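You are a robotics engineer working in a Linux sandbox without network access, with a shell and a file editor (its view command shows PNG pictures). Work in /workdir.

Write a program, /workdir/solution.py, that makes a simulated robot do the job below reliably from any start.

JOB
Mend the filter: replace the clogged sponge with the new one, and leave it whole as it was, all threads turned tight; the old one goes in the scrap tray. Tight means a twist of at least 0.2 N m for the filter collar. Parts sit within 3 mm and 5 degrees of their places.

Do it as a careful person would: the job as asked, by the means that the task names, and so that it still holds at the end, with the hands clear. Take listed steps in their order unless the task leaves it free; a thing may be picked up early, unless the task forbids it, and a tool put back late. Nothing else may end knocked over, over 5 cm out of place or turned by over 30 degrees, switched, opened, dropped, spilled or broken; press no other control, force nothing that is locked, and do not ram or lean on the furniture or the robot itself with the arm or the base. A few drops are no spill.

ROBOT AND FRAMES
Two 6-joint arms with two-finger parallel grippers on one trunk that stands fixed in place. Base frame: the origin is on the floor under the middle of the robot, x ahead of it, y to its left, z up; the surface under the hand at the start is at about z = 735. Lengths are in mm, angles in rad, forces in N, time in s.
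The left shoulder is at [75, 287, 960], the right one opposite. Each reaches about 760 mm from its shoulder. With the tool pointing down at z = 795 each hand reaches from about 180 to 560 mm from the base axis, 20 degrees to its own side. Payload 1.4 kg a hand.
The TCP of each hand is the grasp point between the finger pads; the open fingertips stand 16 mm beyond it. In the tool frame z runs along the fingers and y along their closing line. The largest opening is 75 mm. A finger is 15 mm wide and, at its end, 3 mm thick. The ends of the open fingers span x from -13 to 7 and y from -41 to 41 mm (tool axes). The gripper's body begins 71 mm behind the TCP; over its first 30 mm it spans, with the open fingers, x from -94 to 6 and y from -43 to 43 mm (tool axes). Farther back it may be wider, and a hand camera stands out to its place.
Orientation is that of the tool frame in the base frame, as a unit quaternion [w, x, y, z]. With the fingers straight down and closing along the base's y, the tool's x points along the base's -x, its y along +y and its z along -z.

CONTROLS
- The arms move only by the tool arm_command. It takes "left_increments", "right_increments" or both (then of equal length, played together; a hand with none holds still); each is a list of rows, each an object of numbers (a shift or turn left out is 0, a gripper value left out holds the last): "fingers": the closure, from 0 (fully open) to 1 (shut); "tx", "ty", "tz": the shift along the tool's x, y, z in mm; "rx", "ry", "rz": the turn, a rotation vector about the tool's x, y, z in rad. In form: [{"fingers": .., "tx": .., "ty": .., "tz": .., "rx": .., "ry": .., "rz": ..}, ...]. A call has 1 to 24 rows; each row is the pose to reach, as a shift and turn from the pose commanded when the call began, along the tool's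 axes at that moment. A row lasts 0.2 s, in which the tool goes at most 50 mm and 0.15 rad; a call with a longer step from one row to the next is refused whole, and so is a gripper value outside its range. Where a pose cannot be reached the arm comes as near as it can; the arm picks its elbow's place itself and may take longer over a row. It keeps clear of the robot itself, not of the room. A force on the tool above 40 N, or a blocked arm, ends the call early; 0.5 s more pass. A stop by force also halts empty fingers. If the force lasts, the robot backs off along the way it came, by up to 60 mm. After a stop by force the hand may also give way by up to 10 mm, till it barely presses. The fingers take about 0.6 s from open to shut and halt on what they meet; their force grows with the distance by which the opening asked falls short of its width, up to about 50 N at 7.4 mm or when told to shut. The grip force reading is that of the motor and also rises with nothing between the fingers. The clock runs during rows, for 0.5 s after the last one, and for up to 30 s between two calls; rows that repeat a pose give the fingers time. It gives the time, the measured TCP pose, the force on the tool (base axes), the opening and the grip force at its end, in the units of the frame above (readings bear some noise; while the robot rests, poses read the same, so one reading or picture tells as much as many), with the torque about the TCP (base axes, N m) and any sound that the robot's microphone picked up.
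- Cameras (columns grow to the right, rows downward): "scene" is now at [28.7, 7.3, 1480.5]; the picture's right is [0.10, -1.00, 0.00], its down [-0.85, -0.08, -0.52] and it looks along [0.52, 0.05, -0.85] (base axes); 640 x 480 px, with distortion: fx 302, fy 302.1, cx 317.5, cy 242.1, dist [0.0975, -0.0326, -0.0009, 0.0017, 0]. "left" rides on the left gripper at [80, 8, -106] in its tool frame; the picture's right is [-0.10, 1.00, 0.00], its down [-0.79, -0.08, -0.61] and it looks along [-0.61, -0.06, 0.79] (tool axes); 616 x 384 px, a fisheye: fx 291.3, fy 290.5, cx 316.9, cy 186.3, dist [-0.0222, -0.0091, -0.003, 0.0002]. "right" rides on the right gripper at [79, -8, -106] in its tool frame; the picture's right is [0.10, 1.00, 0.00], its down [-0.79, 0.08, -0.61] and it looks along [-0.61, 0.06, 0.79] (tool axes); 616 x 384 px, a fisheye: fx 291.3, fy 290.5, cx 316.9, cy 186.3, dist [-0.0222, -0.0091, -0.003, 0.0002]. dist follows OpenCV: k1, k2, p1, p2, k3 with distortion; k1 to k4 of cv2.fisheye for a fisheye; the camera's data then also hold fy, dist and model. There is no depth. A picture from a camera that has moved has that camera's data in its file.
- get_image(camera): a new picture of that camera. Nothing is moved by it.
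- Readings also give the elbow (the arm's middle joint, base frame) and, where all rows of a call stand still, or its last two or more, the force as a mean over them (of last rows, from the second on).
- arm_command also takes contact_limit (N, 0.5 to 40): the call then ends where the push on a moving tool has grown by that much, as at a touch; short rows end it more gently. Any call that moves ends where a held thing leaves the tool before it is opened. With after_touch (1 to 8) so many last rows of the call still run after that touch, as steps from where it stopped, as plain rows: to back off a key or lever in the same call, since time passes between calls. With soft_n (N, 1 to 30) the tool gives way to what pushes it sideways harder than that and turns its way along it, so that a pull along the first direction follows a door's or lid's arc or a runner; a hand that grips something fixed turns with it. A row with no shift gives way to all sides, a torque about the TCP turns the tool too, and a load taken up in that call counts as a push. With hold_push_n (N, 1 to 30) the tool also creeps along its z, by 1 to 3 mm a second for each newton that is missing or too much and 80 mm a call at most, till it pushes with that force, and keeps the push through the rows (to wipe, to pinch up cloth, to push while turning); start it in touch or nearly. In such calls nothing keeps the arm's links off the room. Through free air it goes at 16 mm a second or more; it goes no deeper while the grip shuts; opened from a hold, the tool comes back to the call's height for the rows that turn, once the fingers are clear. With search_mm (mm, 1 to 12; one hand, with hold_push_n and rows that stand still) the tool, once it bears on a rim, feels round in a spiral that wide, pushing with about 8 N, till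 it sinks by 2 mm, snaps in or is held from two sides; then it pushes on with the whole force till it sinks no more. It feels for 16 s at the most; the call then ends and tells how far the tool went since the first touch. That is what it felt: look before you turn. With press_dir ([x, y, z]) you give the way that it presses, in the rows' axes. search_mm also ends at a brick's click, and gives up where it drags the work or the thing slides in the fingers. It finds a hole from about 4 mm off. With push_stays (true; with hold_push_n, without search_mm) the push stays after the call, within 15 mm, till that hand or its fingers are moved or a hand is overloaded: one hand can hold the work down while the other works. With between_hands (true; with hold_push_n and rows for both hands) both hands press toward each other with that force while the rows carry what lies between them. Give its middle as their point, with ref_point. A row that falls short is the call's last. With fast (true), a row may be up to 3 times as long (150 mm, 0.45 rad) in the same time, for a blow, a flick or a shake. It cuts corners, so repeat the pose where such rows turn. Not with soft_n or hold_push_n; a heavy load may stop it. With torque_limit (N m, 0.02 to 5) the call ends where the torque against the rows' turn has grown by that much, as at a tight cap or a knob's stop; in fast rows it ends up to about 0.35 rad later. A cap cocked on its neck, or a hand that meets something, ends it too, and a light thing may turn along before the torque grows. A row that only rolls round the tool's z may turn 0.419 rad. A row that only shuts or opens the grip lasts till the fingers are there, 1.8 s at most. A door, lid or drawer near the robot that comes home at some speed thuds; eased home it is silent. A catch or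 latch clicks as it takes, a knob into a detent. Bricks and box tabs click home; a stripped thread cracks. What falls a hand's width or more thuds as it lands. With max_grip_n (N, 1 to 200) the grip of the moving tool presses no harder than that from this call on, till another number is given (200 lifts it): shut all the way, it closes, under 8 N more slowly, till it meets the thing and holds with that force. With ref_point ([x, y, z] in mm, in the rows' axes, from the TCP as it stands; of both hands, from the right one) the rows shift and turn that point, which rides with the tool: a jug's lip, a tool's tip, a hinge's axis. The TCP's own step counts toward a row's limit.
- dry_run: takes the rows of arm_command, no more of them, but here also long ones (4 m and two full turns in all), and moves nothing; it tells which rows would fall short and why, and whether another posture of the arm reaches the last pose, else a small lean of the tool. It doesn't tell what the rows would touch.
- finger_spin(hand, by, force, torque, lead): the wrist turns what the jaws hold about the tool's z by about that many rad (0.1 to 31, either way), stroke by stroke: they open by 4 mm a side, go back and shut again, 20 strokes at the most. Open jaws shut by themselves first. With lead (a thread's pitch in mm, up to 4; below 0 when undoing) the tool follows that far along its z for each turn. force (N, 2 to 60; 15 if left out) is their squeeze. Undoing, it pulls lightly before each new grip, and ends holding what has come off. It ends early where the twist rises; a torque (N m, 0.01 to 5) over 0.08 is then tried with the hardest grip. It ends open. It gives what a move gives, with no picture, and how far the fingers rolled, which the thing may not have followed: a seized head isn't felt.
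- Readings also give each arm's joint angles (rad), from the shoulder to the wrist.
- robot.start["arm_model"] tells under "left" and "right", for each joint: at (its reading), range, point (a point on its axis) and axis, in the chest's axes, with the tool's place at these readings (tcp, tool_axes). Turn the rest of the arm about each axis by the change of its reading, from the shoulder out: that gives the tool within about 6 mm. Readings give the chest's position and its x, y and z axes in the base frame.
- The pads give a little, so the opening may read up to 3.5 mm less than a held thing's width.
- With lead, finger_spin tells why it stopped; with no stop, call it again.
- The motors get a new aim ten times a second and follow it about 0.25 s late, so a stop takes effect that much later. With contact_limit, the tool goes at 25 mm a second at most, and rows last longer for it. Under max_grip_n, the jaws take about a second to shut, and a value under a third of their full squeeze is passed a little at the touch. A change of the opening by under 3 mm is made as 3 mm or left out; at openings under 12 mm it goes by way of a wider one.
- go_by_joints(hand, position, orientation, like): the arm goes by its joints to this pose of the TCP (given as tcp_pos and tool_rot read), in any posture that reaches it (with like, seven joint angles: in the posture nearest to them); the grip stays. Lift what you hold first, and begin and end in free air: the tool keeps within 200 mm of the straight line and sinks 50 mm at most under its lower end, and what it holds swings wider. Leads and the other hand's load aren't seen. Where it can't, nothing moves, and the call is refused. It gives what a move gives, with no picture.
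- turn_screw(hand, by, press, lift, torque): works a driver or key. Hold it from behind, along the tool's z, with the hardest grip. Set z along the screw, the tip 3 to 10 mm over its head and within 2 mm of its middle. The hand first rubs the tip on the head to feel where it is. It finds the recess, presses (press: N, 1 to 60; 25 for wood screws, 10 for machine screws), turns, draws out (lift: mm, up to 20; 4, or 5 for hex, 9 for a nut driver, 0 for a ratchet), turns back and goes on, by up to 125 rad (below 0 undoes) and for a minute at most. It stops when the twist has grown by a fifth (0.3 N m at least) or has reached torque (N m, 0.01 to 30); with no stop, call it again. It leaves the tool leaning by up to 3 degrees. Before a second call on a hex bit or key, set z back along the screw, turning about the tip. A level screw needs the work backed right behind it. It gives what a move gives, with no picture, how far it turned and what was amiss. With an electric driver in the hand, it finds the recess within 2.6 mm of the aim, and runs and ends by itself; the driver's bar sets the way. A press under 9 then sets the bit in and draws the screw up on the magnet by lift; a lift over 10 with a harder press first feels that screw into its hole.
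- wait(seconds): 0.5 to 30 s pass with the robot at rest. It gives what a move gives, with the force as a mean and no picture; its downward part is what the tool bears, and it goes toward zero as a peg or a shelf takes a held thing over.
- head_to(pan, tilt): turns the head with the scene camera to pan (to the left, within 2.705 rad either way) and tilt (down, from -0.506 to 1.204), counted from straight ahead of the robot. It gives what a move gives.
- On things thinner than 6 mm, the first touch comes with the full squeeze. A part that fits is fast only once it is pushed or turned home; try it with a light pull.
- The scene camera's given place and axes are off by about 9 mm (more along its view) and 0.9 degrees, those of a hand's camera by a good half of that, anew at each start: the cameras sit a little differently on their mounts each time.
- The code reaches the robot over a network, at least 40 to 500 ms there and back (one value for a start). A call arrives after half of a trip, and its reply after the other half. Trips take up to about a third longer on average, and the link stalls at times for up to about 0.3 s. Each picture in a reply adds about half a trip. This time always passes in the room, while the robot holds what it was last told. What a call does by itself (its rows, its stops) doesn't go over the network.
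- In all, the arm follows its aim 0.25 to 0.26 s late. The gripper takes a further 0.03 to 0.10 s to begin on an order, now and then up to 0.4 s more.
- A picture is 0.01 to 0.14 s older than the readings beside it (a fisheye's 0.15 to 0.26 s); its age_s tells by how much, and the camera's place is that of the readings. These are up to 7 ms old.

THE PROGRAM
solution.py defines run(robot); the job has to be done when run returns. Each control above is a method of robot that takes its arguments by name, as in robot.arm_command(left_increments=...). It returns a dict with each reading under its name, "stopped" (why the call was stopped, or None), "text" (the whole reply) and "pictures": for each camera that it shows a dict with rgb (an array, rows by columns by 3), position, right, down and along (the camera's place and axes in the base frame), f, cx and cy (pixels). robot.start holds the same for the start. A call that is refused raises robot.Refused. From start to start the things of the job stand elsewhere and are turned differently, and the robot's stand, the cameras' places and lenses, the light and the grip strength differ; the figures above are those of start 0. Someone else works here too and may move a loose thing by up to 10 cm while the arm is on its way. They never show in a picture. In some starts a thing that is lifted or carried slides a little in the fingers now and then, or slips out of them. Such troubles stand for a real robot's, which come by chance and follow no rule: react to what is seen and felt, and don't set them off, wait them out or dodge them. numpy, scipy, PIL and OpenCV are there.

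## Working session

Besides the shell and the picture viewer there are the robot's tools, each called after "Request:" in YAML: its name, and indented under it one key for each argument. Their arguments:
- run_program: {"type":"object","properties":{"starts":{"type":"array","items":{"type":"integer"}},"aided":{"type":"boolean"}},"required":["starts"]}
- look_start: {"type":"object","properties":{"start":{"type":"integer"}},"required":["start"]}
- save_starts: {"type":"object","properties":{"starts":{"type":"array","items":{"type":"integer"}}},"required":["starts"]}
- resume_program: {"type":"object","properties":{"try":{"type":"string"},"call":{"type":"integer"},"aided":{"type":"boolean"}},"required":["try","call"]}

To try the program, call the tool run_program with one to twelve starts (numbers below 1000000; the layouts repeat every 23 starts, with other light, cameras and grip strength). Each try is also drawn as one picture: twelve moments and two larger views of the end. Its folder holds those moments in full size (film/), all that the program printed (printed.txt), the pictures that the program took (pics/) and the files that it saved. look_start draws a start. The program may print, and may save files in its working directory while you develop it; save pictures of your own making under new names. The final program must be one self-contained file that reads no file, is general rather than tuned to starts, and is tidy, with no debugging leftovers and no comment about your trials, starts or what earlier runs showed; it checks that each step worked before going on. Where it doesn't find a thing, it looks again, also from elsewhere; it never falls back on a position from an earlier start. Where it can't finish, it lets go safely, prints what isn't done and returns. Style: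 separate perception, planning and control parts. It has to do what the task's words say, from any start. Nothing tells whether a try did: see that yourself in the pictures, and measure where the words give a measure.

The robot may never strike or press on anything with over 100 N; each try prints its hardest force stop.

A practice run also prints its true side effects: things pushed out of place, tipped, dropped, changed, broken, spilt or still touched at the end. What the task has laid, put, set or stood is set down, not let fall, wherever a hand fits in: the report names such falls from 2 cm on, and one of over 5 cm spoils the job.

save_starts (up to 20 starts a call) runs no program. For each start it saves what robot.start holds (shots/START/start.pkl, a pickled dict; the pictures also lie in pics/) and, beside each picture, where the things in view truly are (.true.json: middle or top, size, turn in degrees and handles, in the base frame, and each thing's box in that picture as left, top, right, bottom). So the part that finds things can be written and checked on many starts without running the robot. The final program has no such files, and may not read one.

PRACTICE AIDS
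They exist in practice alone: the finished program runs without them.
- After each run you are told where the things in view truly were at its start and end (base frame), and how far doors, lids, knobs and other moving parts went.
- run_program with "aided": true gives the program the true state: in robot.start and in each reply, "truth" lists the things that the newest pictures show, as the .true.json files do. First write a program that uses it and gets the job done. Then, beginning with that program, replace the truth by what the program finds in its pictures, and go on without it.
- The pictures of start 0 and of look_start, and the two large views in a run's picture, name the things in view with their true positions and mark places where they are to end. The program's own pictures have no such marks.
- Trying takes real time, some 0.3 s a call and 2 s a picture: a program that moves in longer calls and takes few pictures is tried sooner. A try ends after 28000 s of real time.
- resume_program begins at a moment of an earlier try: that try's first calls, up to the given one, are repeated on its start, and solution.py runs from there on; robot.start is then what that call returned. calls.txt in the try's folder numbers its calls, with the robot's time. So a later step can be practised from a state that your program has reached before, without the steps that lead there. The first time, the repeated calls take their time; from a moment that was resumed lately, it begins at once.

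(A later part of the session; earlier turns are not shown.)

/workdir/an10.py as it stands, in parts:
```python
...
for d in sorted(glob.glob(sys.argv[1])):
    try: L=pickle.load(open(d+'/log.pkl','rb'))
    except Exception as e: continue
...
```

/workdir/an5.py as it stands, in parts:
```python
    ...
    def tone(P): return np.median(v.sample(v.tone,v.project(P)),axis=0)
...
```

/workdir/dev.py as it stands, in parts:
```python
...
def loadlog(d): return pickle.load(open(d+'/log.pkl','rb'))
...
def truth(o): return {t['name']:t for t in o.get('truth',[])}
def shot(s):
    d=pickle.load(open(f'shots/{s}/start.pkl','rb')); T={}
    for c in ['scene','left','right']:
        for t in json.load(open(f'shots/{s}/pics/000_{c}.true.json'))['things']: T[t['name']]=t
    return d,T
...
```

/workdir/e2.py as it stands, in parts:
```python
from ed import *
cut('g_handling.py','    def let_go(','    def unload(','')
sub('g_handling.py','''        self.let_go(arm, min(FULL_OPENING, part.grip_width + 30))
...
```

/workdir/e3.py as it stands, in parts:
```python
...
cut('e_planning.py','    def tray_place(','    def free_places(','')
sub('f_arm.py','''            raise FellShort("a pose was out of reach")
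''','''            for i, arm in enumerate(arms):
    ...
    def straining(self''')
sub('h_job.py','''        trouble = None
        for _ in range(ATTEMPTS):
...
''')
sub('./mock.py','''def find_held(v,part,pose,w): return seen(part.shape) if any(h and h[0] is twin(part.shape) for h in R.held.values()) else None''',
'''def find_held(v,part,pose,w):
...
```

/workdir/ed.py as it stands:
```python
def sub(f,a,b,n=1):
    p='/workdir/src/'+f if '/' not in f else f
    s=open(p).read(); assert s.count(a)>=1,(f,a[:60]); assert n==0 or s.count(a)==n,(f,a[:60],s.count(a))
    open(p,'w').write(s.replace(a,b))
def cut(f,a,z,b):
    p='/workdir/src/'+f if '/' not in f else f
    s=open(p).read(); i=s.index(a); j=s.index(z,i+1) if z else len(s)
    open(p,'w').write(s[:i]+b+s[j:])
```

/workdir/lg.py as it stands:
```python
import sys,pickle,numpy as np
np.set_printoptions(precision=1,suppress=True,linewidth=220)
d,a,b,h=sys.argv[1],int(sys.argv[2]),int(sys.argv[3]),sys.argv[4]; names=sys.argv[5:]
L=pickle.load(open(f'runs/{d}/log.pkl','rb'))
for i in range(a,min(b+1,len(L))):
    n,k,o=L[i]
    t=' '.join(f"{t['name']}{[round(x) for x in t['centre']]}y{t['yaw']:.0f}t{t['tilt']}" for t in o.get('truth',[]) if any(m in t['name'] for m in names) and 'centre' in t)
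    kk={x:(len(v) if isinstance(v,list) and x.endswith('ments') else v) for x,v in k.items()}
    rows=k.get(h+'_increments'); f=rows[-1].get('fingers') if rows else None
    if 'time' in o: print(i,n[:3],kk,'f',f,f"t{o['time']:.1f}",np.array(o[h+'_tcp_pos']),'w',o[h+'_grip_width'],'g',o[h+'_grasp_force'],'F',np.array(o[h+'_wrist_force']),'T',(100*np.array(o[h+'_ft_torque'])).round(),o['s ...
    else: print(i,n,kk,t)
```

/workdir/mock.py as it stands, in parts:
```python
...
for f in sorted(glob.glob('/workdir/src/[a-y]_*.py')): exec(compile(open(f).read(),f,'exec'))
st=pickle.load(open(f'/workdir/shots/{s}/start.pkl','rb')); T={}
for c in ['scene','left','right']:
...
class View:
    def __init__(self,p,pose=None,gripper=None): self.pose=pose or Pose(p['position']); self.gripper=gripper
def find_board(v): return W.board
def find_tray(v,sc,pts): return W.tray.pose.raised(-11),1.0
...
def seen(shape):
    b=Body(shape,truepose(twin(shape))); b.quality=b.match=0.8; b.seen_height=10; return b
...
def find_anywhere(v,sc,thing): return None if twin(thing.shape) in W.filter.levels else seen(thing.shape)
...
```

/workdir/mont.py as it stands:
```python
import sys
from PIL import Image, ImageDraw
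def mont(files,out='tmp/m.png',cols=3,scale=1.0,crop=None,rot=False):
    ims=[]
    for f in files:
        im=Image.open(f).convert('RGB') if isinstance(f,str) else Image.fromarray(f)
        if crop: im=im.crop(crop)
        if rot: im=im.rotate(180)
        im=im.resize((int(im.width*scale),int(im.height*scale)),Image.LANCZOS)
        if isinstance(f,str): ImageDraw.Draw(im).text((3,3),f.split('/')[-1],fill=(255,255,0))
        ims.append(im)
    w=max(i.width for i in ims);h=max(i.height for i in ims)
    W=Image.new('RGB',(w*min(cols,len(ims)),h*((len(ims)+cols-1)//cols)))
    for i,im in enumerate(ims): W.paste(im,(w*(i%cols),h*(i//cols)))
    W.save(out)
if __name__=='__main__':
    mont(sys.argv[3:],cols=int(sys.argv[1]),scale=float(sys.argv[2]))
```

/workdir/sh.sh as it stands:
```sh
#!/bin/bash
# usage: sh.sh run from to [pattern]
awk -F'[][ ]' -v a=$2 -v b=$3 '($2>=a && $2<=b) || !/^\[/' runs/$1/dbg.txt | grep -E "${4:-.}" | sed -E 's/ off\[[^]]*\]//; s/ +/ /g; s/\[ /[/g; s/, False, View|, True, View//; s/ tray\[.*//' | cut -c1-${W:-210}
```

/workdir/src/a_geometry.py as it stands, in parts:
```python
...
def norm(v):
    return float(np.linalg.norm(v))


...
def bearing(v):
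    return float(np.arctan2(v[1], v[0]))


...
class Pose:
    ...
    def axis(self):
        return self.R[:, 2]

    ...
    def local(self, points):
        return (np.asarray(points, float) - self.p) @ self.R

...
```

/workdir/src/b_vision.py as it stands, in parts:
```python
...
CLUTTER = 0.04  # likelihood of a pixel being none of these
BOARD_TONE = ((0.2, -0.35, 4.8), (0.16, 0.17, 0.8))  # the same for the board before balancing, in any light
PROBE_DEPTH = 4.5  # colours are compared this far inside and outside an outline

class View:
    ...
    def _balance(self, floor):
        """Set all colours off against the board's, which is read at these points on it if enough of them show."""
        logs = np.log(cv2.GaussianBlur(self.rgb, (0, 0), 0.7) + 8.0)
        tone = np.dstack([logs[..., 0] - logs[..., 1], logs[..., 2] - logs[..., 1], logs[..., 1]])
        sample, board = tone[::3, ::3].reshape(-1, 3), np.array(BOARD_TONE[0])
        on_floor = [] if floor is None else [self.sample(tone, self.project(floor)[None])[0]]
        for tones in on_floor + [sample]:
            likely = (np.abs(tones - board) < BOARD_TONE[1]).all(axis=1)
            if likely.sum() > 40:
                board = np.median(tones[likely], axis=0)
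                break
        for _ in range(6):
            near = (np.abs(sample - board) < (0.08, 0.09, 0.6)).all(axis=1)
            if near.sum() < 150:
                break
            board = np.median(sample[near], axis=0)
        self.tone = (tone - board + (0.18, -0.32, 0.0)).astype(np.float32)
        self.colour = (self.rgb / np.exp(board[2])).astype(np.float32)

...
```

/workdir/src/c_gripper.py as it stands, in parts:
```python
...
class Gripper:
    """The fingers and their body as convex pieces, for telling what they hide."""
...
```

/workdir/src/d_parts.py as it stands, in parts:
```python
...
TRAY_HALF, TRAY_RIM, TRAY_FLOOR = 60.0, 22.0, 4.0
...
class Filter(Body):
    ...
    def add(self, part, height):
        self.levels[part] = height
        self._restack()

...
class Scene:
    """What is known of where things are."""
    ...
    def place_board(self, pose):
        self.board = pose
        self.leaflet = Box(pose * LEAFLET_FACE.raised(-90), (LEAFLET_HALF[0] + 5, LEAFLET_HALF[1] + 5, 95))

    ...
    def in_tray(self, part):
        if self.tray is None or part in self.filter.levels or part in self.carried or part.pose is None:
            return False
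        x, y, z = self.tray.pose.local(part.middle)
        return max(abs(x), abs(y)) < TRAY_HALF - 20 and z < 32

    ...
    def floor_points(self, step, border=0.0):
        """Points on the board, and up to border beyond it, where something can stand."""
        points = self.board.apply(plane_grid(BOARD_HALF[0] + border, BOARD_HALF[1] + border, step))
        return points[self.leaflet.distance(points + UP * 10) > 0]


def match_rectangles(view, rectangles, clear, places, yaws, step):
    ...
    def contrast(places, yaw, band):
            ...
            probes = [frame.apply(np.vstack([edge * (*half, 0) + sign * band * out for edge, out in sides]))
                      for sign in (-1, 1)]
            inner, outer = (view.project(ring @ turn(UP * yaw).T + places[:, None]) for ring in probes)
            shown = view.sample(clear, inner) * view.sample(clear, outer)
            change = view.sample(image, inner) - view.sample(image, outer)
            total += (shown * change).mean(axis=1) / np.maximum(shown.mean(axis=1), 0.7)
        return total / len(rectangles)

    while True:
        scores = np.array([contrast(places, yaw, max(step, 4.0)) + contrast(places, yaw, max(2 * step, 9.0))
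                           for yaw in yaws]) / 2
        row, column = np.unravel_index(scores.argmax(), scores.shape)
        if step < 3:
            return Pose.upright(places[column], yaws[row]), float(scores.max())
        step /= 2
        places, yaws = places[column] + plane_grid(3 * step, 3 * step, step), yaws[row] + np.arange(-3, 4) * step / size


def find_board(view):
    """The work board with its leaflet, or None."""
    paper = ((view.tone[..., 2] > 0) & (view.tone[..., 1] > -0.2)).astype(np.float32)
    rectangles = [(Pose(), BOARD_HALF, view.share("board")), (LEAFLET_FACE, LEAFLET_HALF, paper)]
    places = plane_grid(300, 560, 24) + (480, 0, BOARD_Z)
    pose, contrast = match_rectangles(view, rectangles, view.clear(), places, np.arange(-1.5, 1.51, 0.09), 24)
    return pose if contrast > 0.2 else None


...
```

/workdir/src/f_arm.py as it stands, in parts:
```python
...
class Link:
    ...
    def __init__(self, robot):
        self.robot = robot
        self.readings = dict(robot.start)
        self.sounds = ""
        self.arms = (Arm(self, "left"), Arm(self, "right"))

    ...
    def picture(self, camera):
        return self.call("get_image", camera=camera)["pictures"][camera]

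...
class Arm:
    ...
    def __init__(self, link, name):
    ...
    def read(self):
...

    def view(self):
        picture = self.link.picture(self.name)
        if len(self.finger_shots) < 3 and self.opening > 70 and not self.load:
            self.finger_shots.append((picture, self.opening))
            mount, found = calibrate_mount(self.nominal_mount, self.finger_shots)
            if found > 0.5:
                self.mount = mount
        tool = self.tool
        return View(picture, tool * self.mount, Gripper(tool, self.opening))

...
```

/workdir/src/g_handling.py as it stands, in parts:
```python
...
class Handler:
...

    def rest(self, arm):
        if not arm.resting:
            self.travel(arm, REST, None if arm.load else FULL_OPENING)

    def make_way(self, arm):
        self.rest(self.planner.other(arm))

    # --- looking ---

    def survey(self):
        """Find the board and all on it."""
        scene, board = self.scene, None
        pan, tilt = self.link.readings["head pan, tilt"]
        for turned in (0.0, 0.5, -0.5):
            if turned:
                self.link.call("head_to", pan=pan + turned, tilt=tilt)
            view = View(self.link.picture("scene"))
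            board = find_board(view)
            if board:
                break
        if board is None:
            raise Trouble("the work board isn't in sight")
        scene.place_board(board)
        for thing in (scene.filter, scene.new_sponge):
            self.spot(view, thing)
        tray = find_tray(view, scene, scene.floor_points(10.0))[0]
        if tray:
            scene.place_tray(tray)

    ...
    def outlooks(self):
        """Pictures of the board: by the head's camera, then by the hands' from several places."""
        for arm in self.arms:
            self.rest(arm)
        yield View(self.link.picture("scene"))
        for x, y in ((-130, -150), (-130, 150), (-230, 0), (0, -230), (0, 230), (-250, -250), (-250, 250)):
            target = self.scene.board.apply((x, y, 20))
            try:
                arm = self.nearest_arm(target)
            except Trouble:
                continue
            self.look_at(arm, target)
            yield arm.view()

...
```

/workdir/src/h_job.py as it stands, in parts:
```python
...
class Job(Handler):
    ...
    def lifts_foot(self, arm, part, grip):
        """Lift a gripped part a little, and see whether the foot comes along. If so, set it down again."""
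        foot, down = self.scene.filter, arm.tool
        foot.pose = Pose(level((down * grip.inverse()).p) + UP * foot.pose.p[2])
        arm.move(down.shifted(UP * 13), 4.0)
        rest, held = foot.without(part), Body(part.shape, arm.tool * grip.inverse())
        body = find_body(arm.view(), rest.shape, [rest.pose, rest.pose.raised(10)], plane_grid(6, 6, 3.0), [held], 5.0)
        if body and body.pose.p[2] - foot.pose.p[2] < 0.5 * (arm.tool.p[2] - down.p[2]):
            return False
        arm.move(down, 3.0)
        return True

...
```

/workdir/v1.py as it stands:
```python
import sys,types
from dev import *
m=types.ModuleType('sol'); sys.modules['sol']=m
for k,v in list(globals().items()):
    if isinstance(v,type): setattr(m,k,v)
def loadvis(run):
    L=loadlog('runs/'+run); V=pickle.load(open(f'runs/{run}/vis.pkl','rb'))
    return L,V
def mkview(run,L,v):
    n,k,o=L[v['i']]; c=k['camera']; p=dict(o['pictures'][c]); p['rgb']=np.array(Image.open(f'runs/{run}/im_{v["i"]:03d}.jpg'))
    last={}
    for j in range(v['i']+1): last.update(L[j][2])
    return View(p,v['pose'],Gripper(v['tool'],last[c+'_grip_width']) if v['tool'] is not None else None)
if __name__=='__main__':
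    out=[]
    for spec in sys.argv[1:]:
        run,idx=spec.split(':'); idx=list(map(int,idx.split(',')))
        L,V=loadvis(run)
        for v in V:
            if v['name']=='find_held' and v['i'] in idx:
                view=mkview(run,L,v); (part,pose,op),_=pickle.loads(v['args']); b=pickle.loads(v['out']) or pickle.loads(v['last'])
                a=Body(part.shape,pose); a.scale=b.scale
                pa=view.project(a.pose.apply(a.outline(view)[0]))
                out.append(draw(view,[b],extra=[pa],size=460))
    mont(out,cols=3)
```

```bash
cd /workdir && ./py - <<'E'
from ed import *
sub('f_arm.py','    def view(self):\n','    def view(self, floor):\n')
sub('f_arm.py','Gripper(tool, self.opening))','Gripper(tool, self.opening), floor)')
sub('g_handling.py','arm.view()','self.view(arm)',0)
sub('h_job.py','arm.view()','self.view(arm)',0)
sub('g_handling.py','''    # --- looking ---

''','''    # --- looking ---

    def view(self, arm=None):
        """A new picture by a hand's camera, or else by the head's."""
        floor = self.scene.floor_points(10.0) if self.scene.board else None
        return arm.view(floor) if arm else View(self.link.picture("scene"), floor=floor)

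''')
sub('g_handling.py','''            view = View(self.link.picture("scene"))
            board = find_board(view)
''','''            board = find_board(self.view())
''')
sub('g_handling.py','''        scene.place_board(board)
''','''        scene.place_board(board)
        view = self.view()
''')
sub('g_handling.py','''yield View(self.link.picture("scene"))''','''yield self.view()''')
sub('./mock.py','def __init__(self,p,pose=None,gripper=None)','def __init__(self,p,pose=None,gripper=None,floor=None)')
sub('./v1.py','''    return View(p,v['pose'],Gripper(v['tool'],last[c+'_grip_width']) if v['tool'] is not None else None)''','''    return View(p,v['pose'],Gripper(v['tool'],last[c+'_grip_width']) if v['tool'] is not None else None,floor_of(run))''')
sub('./v1.py','def mkview(','''import functools
@functools.lru_cache(None)
def floor_of(run):
    L=loadlog('runs/'+run); V=pickle.load(open(f'runs/{run}/vis.pkl','rb'))
    for v in V:
        if v['name']=='find_tray': return pickle.loads(v['args'])[0][0].floor_points(10.0)
def mkview(''')
E
cat > an20.py <<'E'
from v1 import *
for d in sorted(sum((glob.glob(a) for a in sys.argv[1:]),[])):
    run=d.split('/')[1]; L,V=loadvis(run); out={}; seen=set()
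    for v in V:
        if v['i'] in seen: continue
        seen.add(v['i']); cam=L[v['i']][1]['camera']
        view=mkview(run,L,v); logs=np.log(cv2.GaussianBlur(view.rgb,(0,0),0.7)+8.0)[0,0]
        out.setdefault(cam,[]).append(np.r_[np.array([logs[0]-logs[1],logs[2]-logs[1],logs[1]])-view.tone[0,0]+(0.18,-0.32,0),v['i']])
    s=run
    for c,o in sorted(out.items()):
        o=np.array(o); m=np.median(o[:,:3],0); e=np.abs(o[:,:3]-m); s+=f' | {c[0]} {m} d{e.max(0)} {o[(e>(0.05,0.07,0.5)).any(1),3].astype(int)}'
    print(s)
E
./py an20.py 'runs/024*' 'runs/021*'
cat > t_survey.py <<'E'
from dev import *
import time
for s in range(26):
    d,T=shot(s); t0=time.time(); p=d['pictures']['scene']; b=find_board(View(p)); sc=Scene(); sc.place_board(b); v=View(p,floor=sc.floor_points(10.0))
    out=f'{s}'
    for th,n in ((sc.filter,'filter foot'),(sc.new_sponge,'new sponge')):
        body=find_anywhere(v,sc,th)
        if body: th.pose=body.pose
        out+=f' {n[0]} '+('%.0f'%norm(body.pose.p[:2]-T[n]['centre'][:2]) if body and n in T else f'{body is not None}/{n in T}')
    tr,c=find_tray(v,sc,sc.floor_points(10.0))
    out+=' tray '+('%.0f'%norm(tr.p[:2]-T['scrap tray']['centre'][:2]) if tr and 'scrap tray' in T else f'{tr is not None}/{"scrap tray" in T}')+' c%.2f'%c
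    if tr: out+=f' {b.local(tr.p)[:2].round()}'
    print(out,'%.1fs'%(time.time()-t0),end=' ||\n'[:3+s%2*2])
E
./py t_survey.py
```

```text
021_start46 | l [ 0.28 -0.39  4.84] d[0.01 0.01 0.22] [] | r [ 0.21 -0.35  4.83] d[0.02 0.01 0.11] [] | s [ 0.25 -0.37  4.85] d[0. 0. 0.] []
021_start47 | l [ 0.21 -0.34  4.84] d[0.   0.   0.07] [] | r [ 0.19 -0.33  4.84] d[0.01 0.   0.03] [] | s [ 0.2  -0.3   4.73] d[0. 0. 0.] []
021_start48 | l [ 0.17 -0.3   4.79] d[0.01 0.01 0.1 ] [] | r [ 0.18 -0.32  4.97] d[0.01 0.01 0.17] [] | s [ 0.2  -0.32  4.85] d[0. 0. 0.] []
021_start51 | l [ 0.21 -0.33  4.82] d[0.   0.01 0.08] [] | r [ 0.19 -0.32  4.78] d[0.01 0.01 0.13] [] | s [ 0.18 -0.34  4.76] d[0.   0.   0.01] []
021_start52 | l [ 0.21 -0.37  4.84] d[0.   0.   0.08] [] | r [ 0.13 -0.33  4.89] d[0.   0.   0.07] [] | s [ 0.19 -0.33  4.8 ] d[0. 0. 0.] []
021_start53 | l [ 0.14 -0.3   4.96] d[0.02 0.02 0.19] [] | r [ 0.13 -0.27  5.09] d[0.   0.01 0.11] [] | s [ 0.14 -0.29  4.89] d[0. 0. 0.] []
021_start57 | l [ 0.17 -0.32  4.89] d[0.01 0.03 0.72] [176] | r [ 0.23 -0.32  4.77] d[0.01 0.01 0.26] [] | s [ 0.18 -0.29  4.75] d[0. 0. 0.] []
021_start60 | l [ 0.24 -0.32  4.83] d[0.   0.   0.07] [] | r [ 0.18 -0.32  4.92] d[0.02 0.01 0.26] [] | s [ 0.19 -0.3   4.87] d[0. 0. 0.] []
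021_start64 | l [ 0.21 -0.3   4.82] d[0.03 0.04 0.17] [] | r [ 0.15 -0.28  5.  ] d[0.02 0.01 0.15] [] | s [ 0.15 -0.25  5.  ] d[0. 0. 0.] []
021_start66 | l [ 0.23 -0.37  4.7 ] d[0.01 0.01 0.17] [] | r [ 0.27 -0.42  4.84] d[0.02 0.01 0.17] [] | s [ 0.24 -0.38  4.83] d[0. 0. 0.] []
024_start70 | l [ 0.15 -0.33  5.04] d[0.01 0.01 0.14] [] | r [ 0.17 -0.31  5.09] d[0.01 0.02 0.13] [] | s [ 0.14 -0.3   4.96] d[0. 0. 0.] []
024_start72 | l [ 0.21 -0.34  4.71] d[0.01 0.01 0.11] [] | r [ 0.16 -0.35  5.06] d[0.01 0.03 0.16] [] | s [ 0.17 -0.28  4.75] d[0. 0. 0.] []
024_start74 | l [ 0.24 -0.44  5.  ] d[0.01 0.01 0.16] [] | r [ 0.21 -0.42  4.89] d[0.01 0.01 0.2 ] [] | s [ 0.2  -0.39  4.85] d[0.   0.   0.02] []
024_start75 | l [ 0.19 -0.34  4.73] d[0.01 0.01 0.16] [] | r [ 0.27 -0.37  4.86] d[0.01 0.   0.03] [] | s [ 0.2  -0.35  4.81] d[0. 0. 0.] []
024_start77 | l [ 0.18 -0.34  4.7 ] d[0.01 0.02 0.2 ] [] | r [ 0.27 -0.39  4.87] d[0.01 0.01 0.07] [] | s [ 0.24 -0.39  4.71] d[0. 0. 0.] []
024_start79 | l [ 0.22 -0.39  4.69] d[0.01 0.   0.12] [] | r [ 0.21 -0.41  4.91] d[0.01 0.01 0.15] [] | s [ 0.23 -0.38  4.68] d[0. 0. 0.] []
024_start80 | l [ 0.18 -0.33  4.88] d[0.02 0.02 0.14] [] | r [ 0.19 -0.34  4.77] d[0.01 0.02 0.24] [] | s [ 0.21 -0.27  4.68] d[0. 0. 0.] []
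024_start83 | l [ 0.19 -0.36  4.78] d[0.   0.01 0.12] [] | r [ 0.21 -0.39  4.98] d[0.02 0.01 0.24] [] | s [ 0.23 -0.39  5.01] d[0. 0. 0.] []
024_start85 | l [ 0.2  -0.32  4.94] d[0.01 0.01 0.16] [] | r [ 0.21 -0.32  5.08] d[0.01 0.01 0.12] [] | s [ 0.23 -0.31  4.95] d[0. 0. 0.] []
024_start87 | l [ 0.16 -0.28  4.81] d[0.01 0.01 0.12] [] | r [ 0.18 -0.32  4.87] d[0.02 0.01 0.13] [] | s [ 0.17 -0.33  4.8 ] d[0. 0. 0.] []
024_start89 | l [ 0.21 -0.38  4.82] d[0.01 0.01 0.34] [] | r [ 0.21 -0.38  4.87] d[0.02 0.01 0.1 ] [] | s [ 0.21 -0.36  4.82] d[0. 0. 0.] []
024_start90 | l [ 0.24 -0.35  4.83] d[0.02 0.01 0.28] [] | r [ 0.3  -0.41  4.83] d[0.01 0.01 0.11] [] | s [ 0.24 -0.37  4.67] d[0.   0.   0.03] []Traceback (most recent call last):
  File "/workdir/t_survey.py", line 4, in <module>
    d,T=shot(s); t0=time.time(); p=d['pictures']['scene']; b=find_board(View(p)); sc=Scene(); sc.place_board(b); v=View(p,floor=sc.floor_points(10.0))
                                                                                              ~~~~~~~~~~~~~~^^^
  File "/workdir/src/d_parts.py", line 116, in place_board
    self.leaflet = Box(pose * LEAFLET_FACE.raised(-90), (LEAFLET_HALF[0] + 5, LEAFLET_HALF[1] + 5, 95))
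                       ~~~~~^~~~~~~~~~~~~~~~~~~~~~~~~~
TypeError: unsupported operand type(s) for *: 'NoneType' and 'Pose'
```

```bash
cd /workdir && ./py - <<'E'
from ed import *
cut('d_parts.py','    while True:\n        scores = np.array([contrast','        row, column','''    while True:
        band = max(step, norm(places.mean(axis=0) - view.pose.p) / 100)
        scores = np.array([contrast(places, yaw, band) + contrast(places, yaw, 2 * band) for yaw in yaws]) / 2
''')
sub('d_parts.py','    return pose if contrast > 0.2 else None','    print("B%.2f"%contrast,end=" ");return pose if contrast > 0.2 else None')
E
./py t_survey.py; ./py t_tray.py 'runs/021*' 'runs/024*' | tail -3
```

```text
B0.23 0 f 13 n False/True tray 58 c0.40 [-230. -108.] 1.3s ||B0.17 024_start77 123 old 13 new 6 c 0.66
024_start83 122 old 17 new 11 c 0.68
47 old [ 9.43 18.54 26.51] new [ 4.53  6.69 11.13] c [0.39 0.48 0.71]Traceback (most recent call last):
  File "/workdir/t_survey.py", line 4, in <module>
    d,T=shot(s); t0=time.time(); p=d['pictures']['scene']; b=find_board(View(p)); sc=Scene(); sc.place_board(b); v=View(p,floor=sc.floor_points(10.0))
                                                                                              ~~~~~~~~~~~~~~^^^
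  File "/workdir/src/d_parts.py", line 116, in place_board
    self.leaflet = Box(pose * LEAFLET_FACE.raised(-90), (LEAFLET_HALF[0] + 5, LEAFLET_HALF[1] + 5, 95))
                       ~~~~~^~~~~~~~~~~~~~~~~~~~~~~~~~
TypeError: unsupported operand type(s) for *: 'NoneType' and 'Pose'
```

```bash
cd /workdir && cat > /tmp/c.py <<'E'
import sys,glob,pickle,numpy as np
np.set_printoptions(precision=2,suppress=True)
for f in sorted(glob.glob(sys.argv[1]+'/[a-d]_*.py')): exec(open(f).read().replace('    return pose if contrast > 0.2 else None','    print("B%.2f"%contrast,end=" ");return pose if contrast > 0.2 else None'))
for s in range(4):
    p=pickle.load(open(f'shots/{s}/start.pkl','rb'))['pictures']['scene']; v=View(p)
    logs=np.log(cv2.GaussianBlur(v.rgb,(0,0),0.7)+8.0)[0,0]
    b=find_board(v); print(np.array([logs[0]-logs[1],logs[2]-logs[1],logs[1]])-v.tone[0,0]+(0.18,-0.32,0), b and (b.p,bearing(b.R[:,0])))
E
./py /tmp/c.py old/src_run024; ./py /tmp/c.py src
```

```text
B0.31 [ 0.19 -0.32  4.98] (array([591., -36., 744.]), 0.01741935483871096)
B0.18 [ 0.14 -0.27  4.64] None
B0.59 [ 0.2  -0.31  4.81] (array([513. , -31.5, 744. ]), -0.05516129032257937)
B0.54 [ 0.18 -0.31  4.83] (array([510. ,  -1.5, 744. ]), -0.04258064516128897)
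B0.23 [ 0.19 -0.32  4.98] (array([459., 411., 744.]), 1.4622580645161316)
B0.17 [ 0.14 -0.27  4.64] None
B0.58 [ 0.2  -0.31  4.81] (array([511.5, -28.5, 744. ]), -0.04548387096774066)
B0.54 [ 0.18 -0.31  4.83] (array([510. ,  -1.5, 744. ]), -0.05032258064516002)
```

View /workdir/shots/0/pics/000_scene.png

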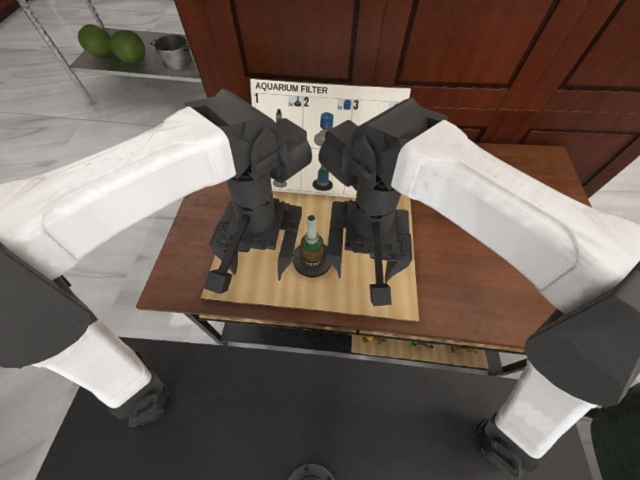

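```bash
cd /workdir && cat > t_survey.py <<'E'
from dev import *
import time
done=set()
for d in sorted(glob.glob('runs/0[12]*'),reverse=True):
    try: L=loadlog(d); s=int(d.split('start')[1].split('_')[0])
    except Exception: continue
    i=next((i for i,(n,k,o) in enumerate(L) if n=='get_image' and k['camera']=='scene'),None)
    if s in done or i is None or i>8: continue
    try: p=dict(L[i][2]['pictures']['scene']); p['rgb']=np.array(Image.open(f'{d}/im_{i:03d}.jpg'))
    except Exception: continue
    done.add(s); T=truth(L[i][2]); t0=time.time(); b=find_board(View(p)); sc=Scene(); sc.place_board(b); v=View(p,floor=sc.floor_points(10.0))
    out=f'{s}'
    for th,n in ((sc.filter,'filter foot'),(sc.new_sponge,'new sponge')):
        body=find_anywhere(v,sc,th)
        if body: th.pose=body.pose
        out+=f' {n[0]} '+('%.0f'%norm(body.pose.p[:2]-T[n]['centre'][:2]) if body and n in T else f'{body is not None}/{n in T}')
    tr,c=find_tray(v,sc,sc.floor_points(10.0))
    out+=' tray '+('%.0f'%norm(tr.p[:2]-T['scrap tray']['centre'][:2]) if tr and 'scrap tray' in T else f'{tr is not None}/{"scrap tray" in T}')+' c%.2f'%c
    print(out,'%.1fs'%(time.time()-t0),end=' || ' if len(done)%2 else '\n')
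E
./py t_survey.py
```

```text
B0.80 90 f 18 n 24 tray 21 c0.81 1.3s || B0.80 89 f 13 n 13 tray 18 c0.81 1.3s
B0.78 87 f 6 n 10 tray True/False c0.82 1.3s || B0.74 85 f 16 n 17 tray True/False c0.82 1.3s
B0.69 83 f 9 n 11 tray True/False c0.78 1.2s || B0.71 80 f 17 n 18 tray True/False c0.76 1.2s
B0.80 79 f 1 n 22 tray True/False c0.79 1.2s || B0.67 77 f 9 n 9 tray 15 c0.77 1.2s
B0.60 75 f 11 n 9 tray 8 c0.61 1.5s || B0.55 74 f 6 n False/True tray 10 c0.75 1.6s
B0.78 72 f 13 n 14 tray 8 c0.84 1.6s || B0.41 70 f 17 n 12 tray 24 c0.70 1.7s
B0.78 66 f 18 n 15 tray 19 c0.79 1.6s || B0.80 64 f 9 n 8 tray True/False c0.78 1.6s
B0.66 60 f 22 n 20 tray True/False c0.79 1.5s || B0.76 57 f 16 n 19 tray True/False c0.76 1.8s
B0.79 53 f 14 n 12 tray 13 c0.81 1.9s || B0.59 52 f 11 n 18 tray 8 c0.62 1.8s
B0.31 51 f False/True n False/True tray False/True c0.19 1.4s || B0.51 48 f 27 n 39 tray True/False c0.75 1.7s
B0.80 47 f 13 n 10 tray 26 c0.82 1.9s || B0.70 46 f 9 n 19 tray True/False c0.79 1.8s
B0.59 6 f 8 n 1 tray 3 c0.65 1.8s || B0.74 2 f 16 n 11 tray True/False c0.77 1.7s
B0.81 18 f 15 n 17 tray True/False c0.79 1.7s || B0.77 11 f 13 n 17 tray True/False c0.77 1.8s
B0.54 1 f 6 n 9 tray 16 c0.70 1.8s || B0.81 0 f 12 n 11 tray True/False c0.80 1.9s
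```

```bash
cd /workdir && cat > /tmp/c.py <<'E'
import sys,glob,pickle,numpy as np
from PIL import Image
np.set_printoptions(precision=2,suppress=True)
for f in sorted(glob.glob(sys.argv[1]+'/[a-d]_*.py')): exec(open(f).read().replace('    return pose if contrast > 0.2 else None','    print("B%.2f"%contrast,end=" ");return pose if contrast > 0.2 else None'))
for d in ('runs/021_start51','runs/024_start74','runs/024_start70','runs/021_start47','runs/021_start48'):
    L=pickle.load(open(d+'/log.pkl','rb')); i=next((i for i,(n,k,o) in enumerate(L) if n=='get_image' and k['camera']=='scene'),None)
    p=dict(L[i][2]['pictures']['scene']); p['rgb']=np.array(Image.open(f'{d}/im_{i:03d}.jpg')); v=View(p)
    logs=np.log(cv2.GaussianBlur(v.rgb,(0,0),0.7)+8.0)[0,0]
    b=find_board(v); print(d,i,np.array([logs[0]-logs[1],logs[2]-logs[1],logs[1]])-v.tone[0,0]+(0.18,-0.32,0), b and (b.p,bearing(b.R[:,0])))
E
./py /tmp/c.py old/src_run024; ./py /tmp/c.py src; ./py mont.py 3 0.7 runs/021_start51/im_005.jpg runs/024_start70/im_005.jpg runs/021_start48/im_005.jpg
```

```text
B0.59 runs/021_start51 5 [ 0.18 -0.34  4.76] (array([ 364.5, -333. ,  744. ]), -0.7654838709677413)
B0.56 runs/024_start74 5 [ 0.2  -0.39  4.87] (array([ 369. , -331.5,  744. ]), -0.7993548387096767)
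B0.39 runs/024_start70 5 [ 0.14 -0.3   4.96] (array([538.5,  61.5, 744. ]), 0.015483870967743294)
B0.80 runs/021_start47 5 [ 0.2  -0.3   4.73] (array([511.5,  25.5, 744. ]), 0.03483870967742071)
B0.38 runs/021_start48 5 [ 0.2  -0.32  4.85] (array([553.5, -27. , 744. ]), 0.015483870967743294)
B0.31 runs/021_start51 5 [ 0.35 -0.27  4.17] (array([784.5,  27. , 744. ]), -0.7316129032258057)
B0.55 runs/024_start74 5 [ 0.2  -0.39  4.87] (array([ 372. , -331.5,  744. ]), -0.8235483870967735)
B0.41 runs/024_start70 5 [ 0.14 -0.3   4.96] (array([522.,  51., 744.]), 0.010645161290323939)
B0.80 runs/021_start47 5 [ 0.2  -0.3   4.73] (array([508.5,  25.5, 744. ]), 0.044516129032259426)
B0.51 runs/021_start48 5 [ 0.2  -0.32  4.85] (array([543., -36., 744.]), -0.0067741935483858155)
```

View /workdir/tmp/m.png

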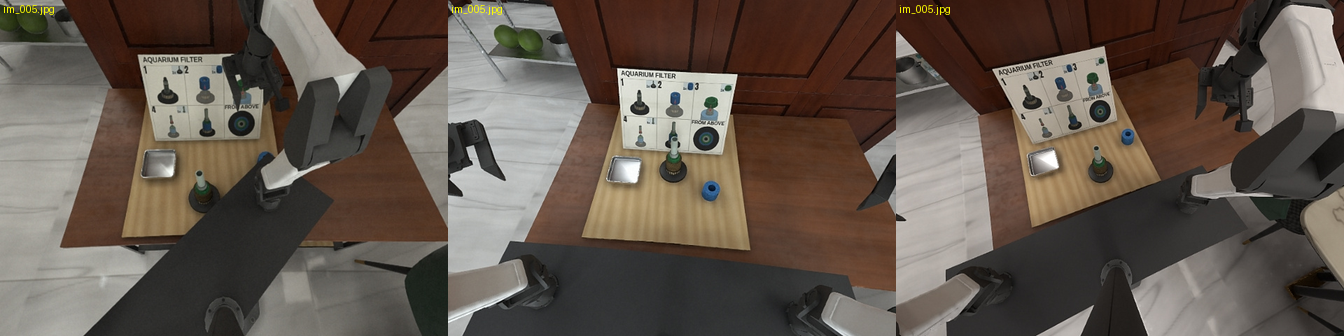

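```bash
cd /workdir && ./py - <<'E'
from ed import *
cut('b_vision.py','BOARD_TONE = ','PROBE_DEPTH','''# Before balancing, the board's warmth (red less blue), tint (red and blue against green) and brightness are within this.
BOARD_TONE, BOARD_SPREAD = np.array([0.56, -0.14, 4.85]), np.array([0.22, 0.12, 0.55])
TONE_AXES = np.array([(1, 1, 0), (-1, 1, 0), (0, 0, 1)])
''')
sub('b_vision.py','np.array(BOARD_TONE[0])','BOARD_TONE @ np.linalg.inv(TONE_AXES)')
sub('b_vision.py','(np.abs(tones - board) < BOARD_TONE[1])','(np.abs(tones @ TONE_AXES - BOARD_TONE) < BOARD_SPREAD)')
sub('d_parts.py','(view.tone[..., 2] > 0) & (view.tone[..., 1] > -0.2)','(view.tone[..., 2] > -0.4) & (view.tone[..., 1] > -0.2) & (view.tone[..., 0] < 0.12)')
E
./py t_survey.py; ./py /tmp/c.py src | cut -c1-150; ./py an20.py 'runs/024*' 'runs/021*' | grep -E "\[[0-9 ]+\]"
```

```text
B0.81 90 f 18 n 24 tray 22 c0.80 1.9s || B0.82 89 f 12 n 14 tray 17 c0.81 2.0s
B0.83 87 f 6 n 9 tray True/False c0.82 1.9s || B0.76 85 f 16 n 18 tray True/False c0.82 2.0s
B0.71 83 f 10 n 11 tray True/False c0.78 1.9s || B0.68 80 f 16 n 18 tray True/False c0.77 1.9s
B0.82 79 f 1 n 1 tray True/False c0.79 1.9s || B0.68 77 f 9 n 9 tray 14 c0.77 1.8s
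B0.60 75 f 11 n 9 tray 9 c0.61 1.7s || B0.57 74 f 6 n False/True tray 11 c0.75 1.8s
B0.80 72 f 13 n 14 tray 8 c0.84 1.8s || B0.42 70 f 17 n 12 tray 25 c0.70 1.8s
B0.81 66 f 18 n 15 tray 17 c0.80 1.8s || B0.80 64 f 9 n 7 tray True/False c0.78 1.9s
B0.70 60 f 22 n 20 tray True/False c0.79 1.8s || B0.74 57 f 16 n 19 tray True/False c0.76 1.9s
B0.82 53 f 14 n 11 tray 13 c0.81 1.9s || B0.63 52 f 11 n 18 tray 6 c0.62 2.0s
B0.59 51 f 5 n False/True tray 6 c0.77 1.8s || B0.48 48 f 27 n 39 tray True/False c0.74 1.9s
B0.81 47 f 13 n 10 tray 26 c0.82 1.9s || B0.73 46 f 10 n 19 tray True/False c0.79 1.9s
B0.58 6 f 8 n 1 tray 3 c0.65 1.7s || B0.76 2 f 16 n 11 tray True/False c0.77 1.8s
B0.79 18 f 15 n 19 tray True/False c0.78 1.8s || B0.76 11 f 13 n 16 tray True/False c0.77 2.0s
B0.56 1 f 6 n 9 tray 16 c0.70 1.9s || B0.83 0 f 12 n 11 tray True/False c0.80 1.7s
B0.59 runs/021_start51 5 [ 0.18 -0.34  4.76] (array([ 366. , -334.5,  744. ]), -0.7703225806451606)
B0.57 runs/024_start74 5 [ 0.2  -0.39  4.87] (array([ 366., -333.,  744.]), -0.8041935483870961)
B0.42 runs/024_start70 5 [ 0.14 -0.3   4.96] (array([519. ,  46.5, 744. ]), -0.0038709677419341264)
B0.81 runs/021_start47 5 [ 0.2  -0.3   4.73] (array([508.5,  27. , 744. ]), 0.03483870967742071)
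B0.48 runs/021_start48 5 [ 0.2  -0.32  4.85] (array([540., -36., 744.]), -0.01161290322580517)
```

```bash
cd /workdir && ./py - <<'E'
from ed import *
sub('d_parts.py','print("B%.2f"%contrast,end=" ");','')
sub('d_parts.py','''        return max(abs(x), abs(y)) < TRAY_HALF - 20 and z < 32''','''        return max(abs(x), abs(y)) < TRAY_HALF - (6 if part.pose.axis[2] > 0.98 else 18) and z < 32''')
E
grep -n "held new\|take(right, new\|clasp(right, new\|TROUBLE" runs/024_start74/dbg.txt | cut -c1-210 | sed -n 1,30p; cat held_data.py
```

```text
94:[145 336s]   TROUBLE in take : the clogged sponge slipped out of the fingers
134:[186 435s]  take(right, new sponge, [-3.5  0.  36. ]/[-11.4  -0. ])
140:[194 450s]   = clasp(right, new sponge) r [ 180.1 -443.5  781.2] F[-0.6  1.5  0. ] T[ 3  2 -5] w53.3 g0.7
141:[196 454s]   held new sponge w 53.5 q0.62 [ 6.1 -5.3  6.6]/[-12.7   6. ] rel[ -68.8 -266.3   79.1] true[ -78. -270.   72.] new[169,-462,816]y40t72
144:[199 461s]   held new sponge w 53.3 q0.68 [-0.6 -7.  -0.6]/[0.2 7.8] rel[ -8.9   2.2 175.5] true[ -5.   0. 160.] new[242,-192,904]y160t60
147:[203 469s]   held new sponge w 53.5 q0.57 [13.8 -4.4  0. ]/[-4.5  8.6] rel[ -0.1  -1.3 149.5] true[  8.  -1. 150.] new[255,-193,894]y98t90
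150:[207 477s]   held new sponge w 54.0 q0.53 [ 0.9 -0.7 -6.6]/[-0.4  1.5] rel[  0.9  -0.5 151.2] true[ -3.  -2. 150.] new[244,-194,894]y105t88
153:[211 485s]   held new sponge w 54.0 q0.55 [ 0.3 -1.9 -2.4]/[0.  2.4] rel[ -1.1  -0.3 152. ] true[ -6.  -2. 157.] new[241,-194,901]y106t88
154:[213 489s]   held new sponge w 53.5 None rel[ -5.8  -0.5 126.3] true[-16.  -3. 148.] new[231,-195,892]y45t113
156:[215 495s]   held new sponge w 53.5 None rel[-4.6  0.7 63.8] true[-41.  -5.  88.] new[207,-197,832]y23t178
161:[219 501s]  TROUBLE in fit_new_sponge : the new sponge doesn't show on the post
175:[227 520s]   TROUBLE in rearrangement : no hand can get at the new sponge
183:[232 536s]   TROUBLE in rearrangement : no hand can get at the new sponge
191:[237 552s]   TROUBLE in rearrangement : no hand can get at the new sponge
199:[240 559s]   TROUBLE in rearrangement : no hand can get at the new sponge
207:[243 565s]   TROUBLE in rearrangement : no hand can get at the new sponge
from v1 import *
import os
def records():
    out=[]
    for f in sorted(glob.glob('runs/*/vis.pkl')):
        run=f.split('/')[1]
        if run<'019': continue
        L,V=loadvis(run)
        for v in V:
            if v['name']!='find_held': continue
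            (part,pose,op),_=pickle.loads(v['args'])
            n,k,o=L[v['i']]; c=k['camera']
            out.append(dict(run=run,i=v['i'],name=part.name,pic=dict(o['pictures'][c]),cam=v['pose'],tool=v['tool'],prior=pose,op=op,truth={t['name']:t for t in v['truth'] or []},out=pickle.loads(v['out'])))
    return out
def rview(r):
    p=dict(r['pic']); p['rgb']=np.array(Image.open(f'runs/{r["run"]}/im_{r["i"]:03d}.jpg'))
    return View(p,r['cam'],Gripper(r['tool'],r['op']))
if __name__=='__main__':
    R=records(); print(len(R))
    import collections; print(collections.Counter(r['name'] for r in R))
    for name in ('collar','lift tube'):
        S=[r for r in R if r['name']==name]
        seen=collections.Counter(); pick=[]
        for r in S:
            seen[r['run']]+=1
            if seen[r['run']] in (1,4,6): pick.append(r)
        ims=[]
        for r in pick[:30]:
            v=rview(r); sh=COLLAR if name=='collar' else TUBE
            ims.append(draw(v,[r['out'] or Body(sh,r['prior'])],size=230))
        mont(ims,out=f'tmp/{name[0]}.png',cols=6)
```

```bash
cd /workdir && ./py mont.py 3 0.75 runs/024_start74/im_{189,193,196,199,203,207}.jpg 2>&1 || ls runs/024_start74 | sed -n 45,62p; W=200 ./sh.sh 024_start74 184 196
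```

```text
Traceback (most recent call last):
  File "/workdir/mont.py", line 17, in <module>
    mont(sys.argv[3:],cols=int(sys.argv[1]),scale=float(sys.argv[2]))
    ~~~~^^^^^^^^^^^^^^^^^^^^^^^^^^^^^^^^^^^^^^^^^^^^^^^^^^^^^^^^^^^^^
  File "/workdir/mont.py", line 6, in mont
    im=Image.open(f).convert('RGB') if isinstance(f,str) else Image.fromarray(f)
       ~~~~~~~~~~^^^
FileNotFoundError: [Errno 2] No such file or directory: 'runs/024_start74/im_189.jpg'
im_181.jpg
im_183.jpg
im_186.jpg
im_188.jpg
im_193.jpg
im_196.jpg
im_199.jpg
im_203.jpg
im_207.jpg
im_211.jpg
im_213.jpg
im_215.jpg
im_219.jpg
im_222.jpg
im_224.jpg
im_227.jpg
im_232.jpg
im_237.jpg
[186 435s] = sight(right, new sponge, 135.00) ok Body([168.4 -450.3 746.6]/[0.4 0.4] m0.69 q0.65) -> [178.8 -447. 745.7] sh[16.4 9.5] new[169,-448,769]y60t0
[186 435s] = transfer(new sponge, (0.25, 0.40, 0.10, 0.55, -0.05, 0.70, -0.20, 0.85)) (right, [-3.5 0. 36. ]/[-11.4 -0. ])
[186 435s] take(right, new sponge, [-3.5 0. 36. ]/[-11.4 -0. ])
[188 440s] = sight(right, new sponge, 24.00) ok Body([178.7 -446.1 744.3]/[-1.3 3.6] m0.62 q0.59) -> [178.8 -447. 744.2] sh[17.4 6.6] new[169,-448,769]y60t0
[189 441s] TEXT ["right hand out of reach, approached as far as the arm can: row 1 (row 1: the arm would meet the robot's body; short by 5.0 mm and 0.0 rad)"]
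[192 448s] = settle([179.2 -443.5 780.2]/[1.4 11.3], 1.50) err [1. -0.6 0.4] 0.004
[193 448s] = sight(right, new sponge, 6.00) ok Body([178.2 -448. 742.3]/[2.4 -0.2] m0.53 q0.55) -> [179.4 -447.5 742.8] sh[17.4 6.6] new[169,-448,769]y60t0
[194 450s] TEXT ['stopped in row 2 (right hand): the held thing left the tool; the commanded pose is now the measured one']
[194 450s] = clasp(right, new sponge) r [180.1 -443.5 781.2] F[-0.6 1.5 0. ] T[3 2 -5] w53.3 g0.7
[196 454s] held new sponge w 53.5 q0.62 [6.1 -5.3 6.6]/[-12.7 6. ] rel[-68.8 -266.3 79.1] true[-78. -270. 72.] new[169,-462,816]y40t72
[196 454s] thread_on(right, [250. -183.8 783.1]/[0. 0.], 106, 35.00)
```

View /workdir/tmp/m.png

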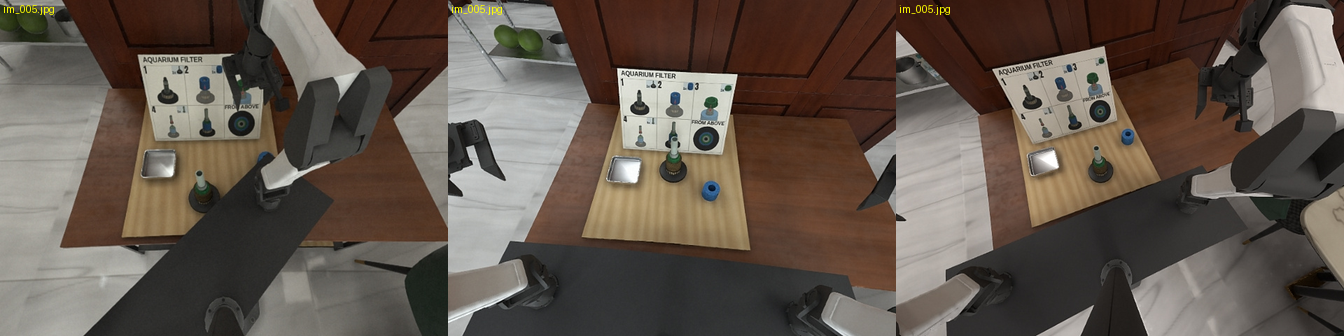

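```bash
cd /workdir && ./py mont.py 3 0.75 runs/024_start74/im_{188,193,196,199,203,207}.jpg; ./py lg.py 024_start74 192 196 right
```

```text
192 arm {'right_increments': 8} f None t447.6 [ 161.4 -453.7  779.2] w 74.9 g 0.0 F [0.1 0.5 0.8] T [1. 1. 2.]  
193 get_image {'camera': 'right'} 
194 arm {'right_increments': 2, 'max_grip_n': 2.0} f 0.2666666666666667 t450.5 [ 161.5 -453.7  779.2] w 53.3 g 0.7 F [-0.6  1.5  0. ] T [ 3.  2. -5.] stopped in row 2 (right hand): the held thing left the tool; the commanded pose is now the measured one 
195 arm {'right_increments': 11} f None t453.5 [ 163.  -456.2  833.1] w 53.5 g 2.2 F [ 1.6 -0.9 -2.2] T [-5. -3. -6.]  
196 get_image {'camera': 'right'} 
```

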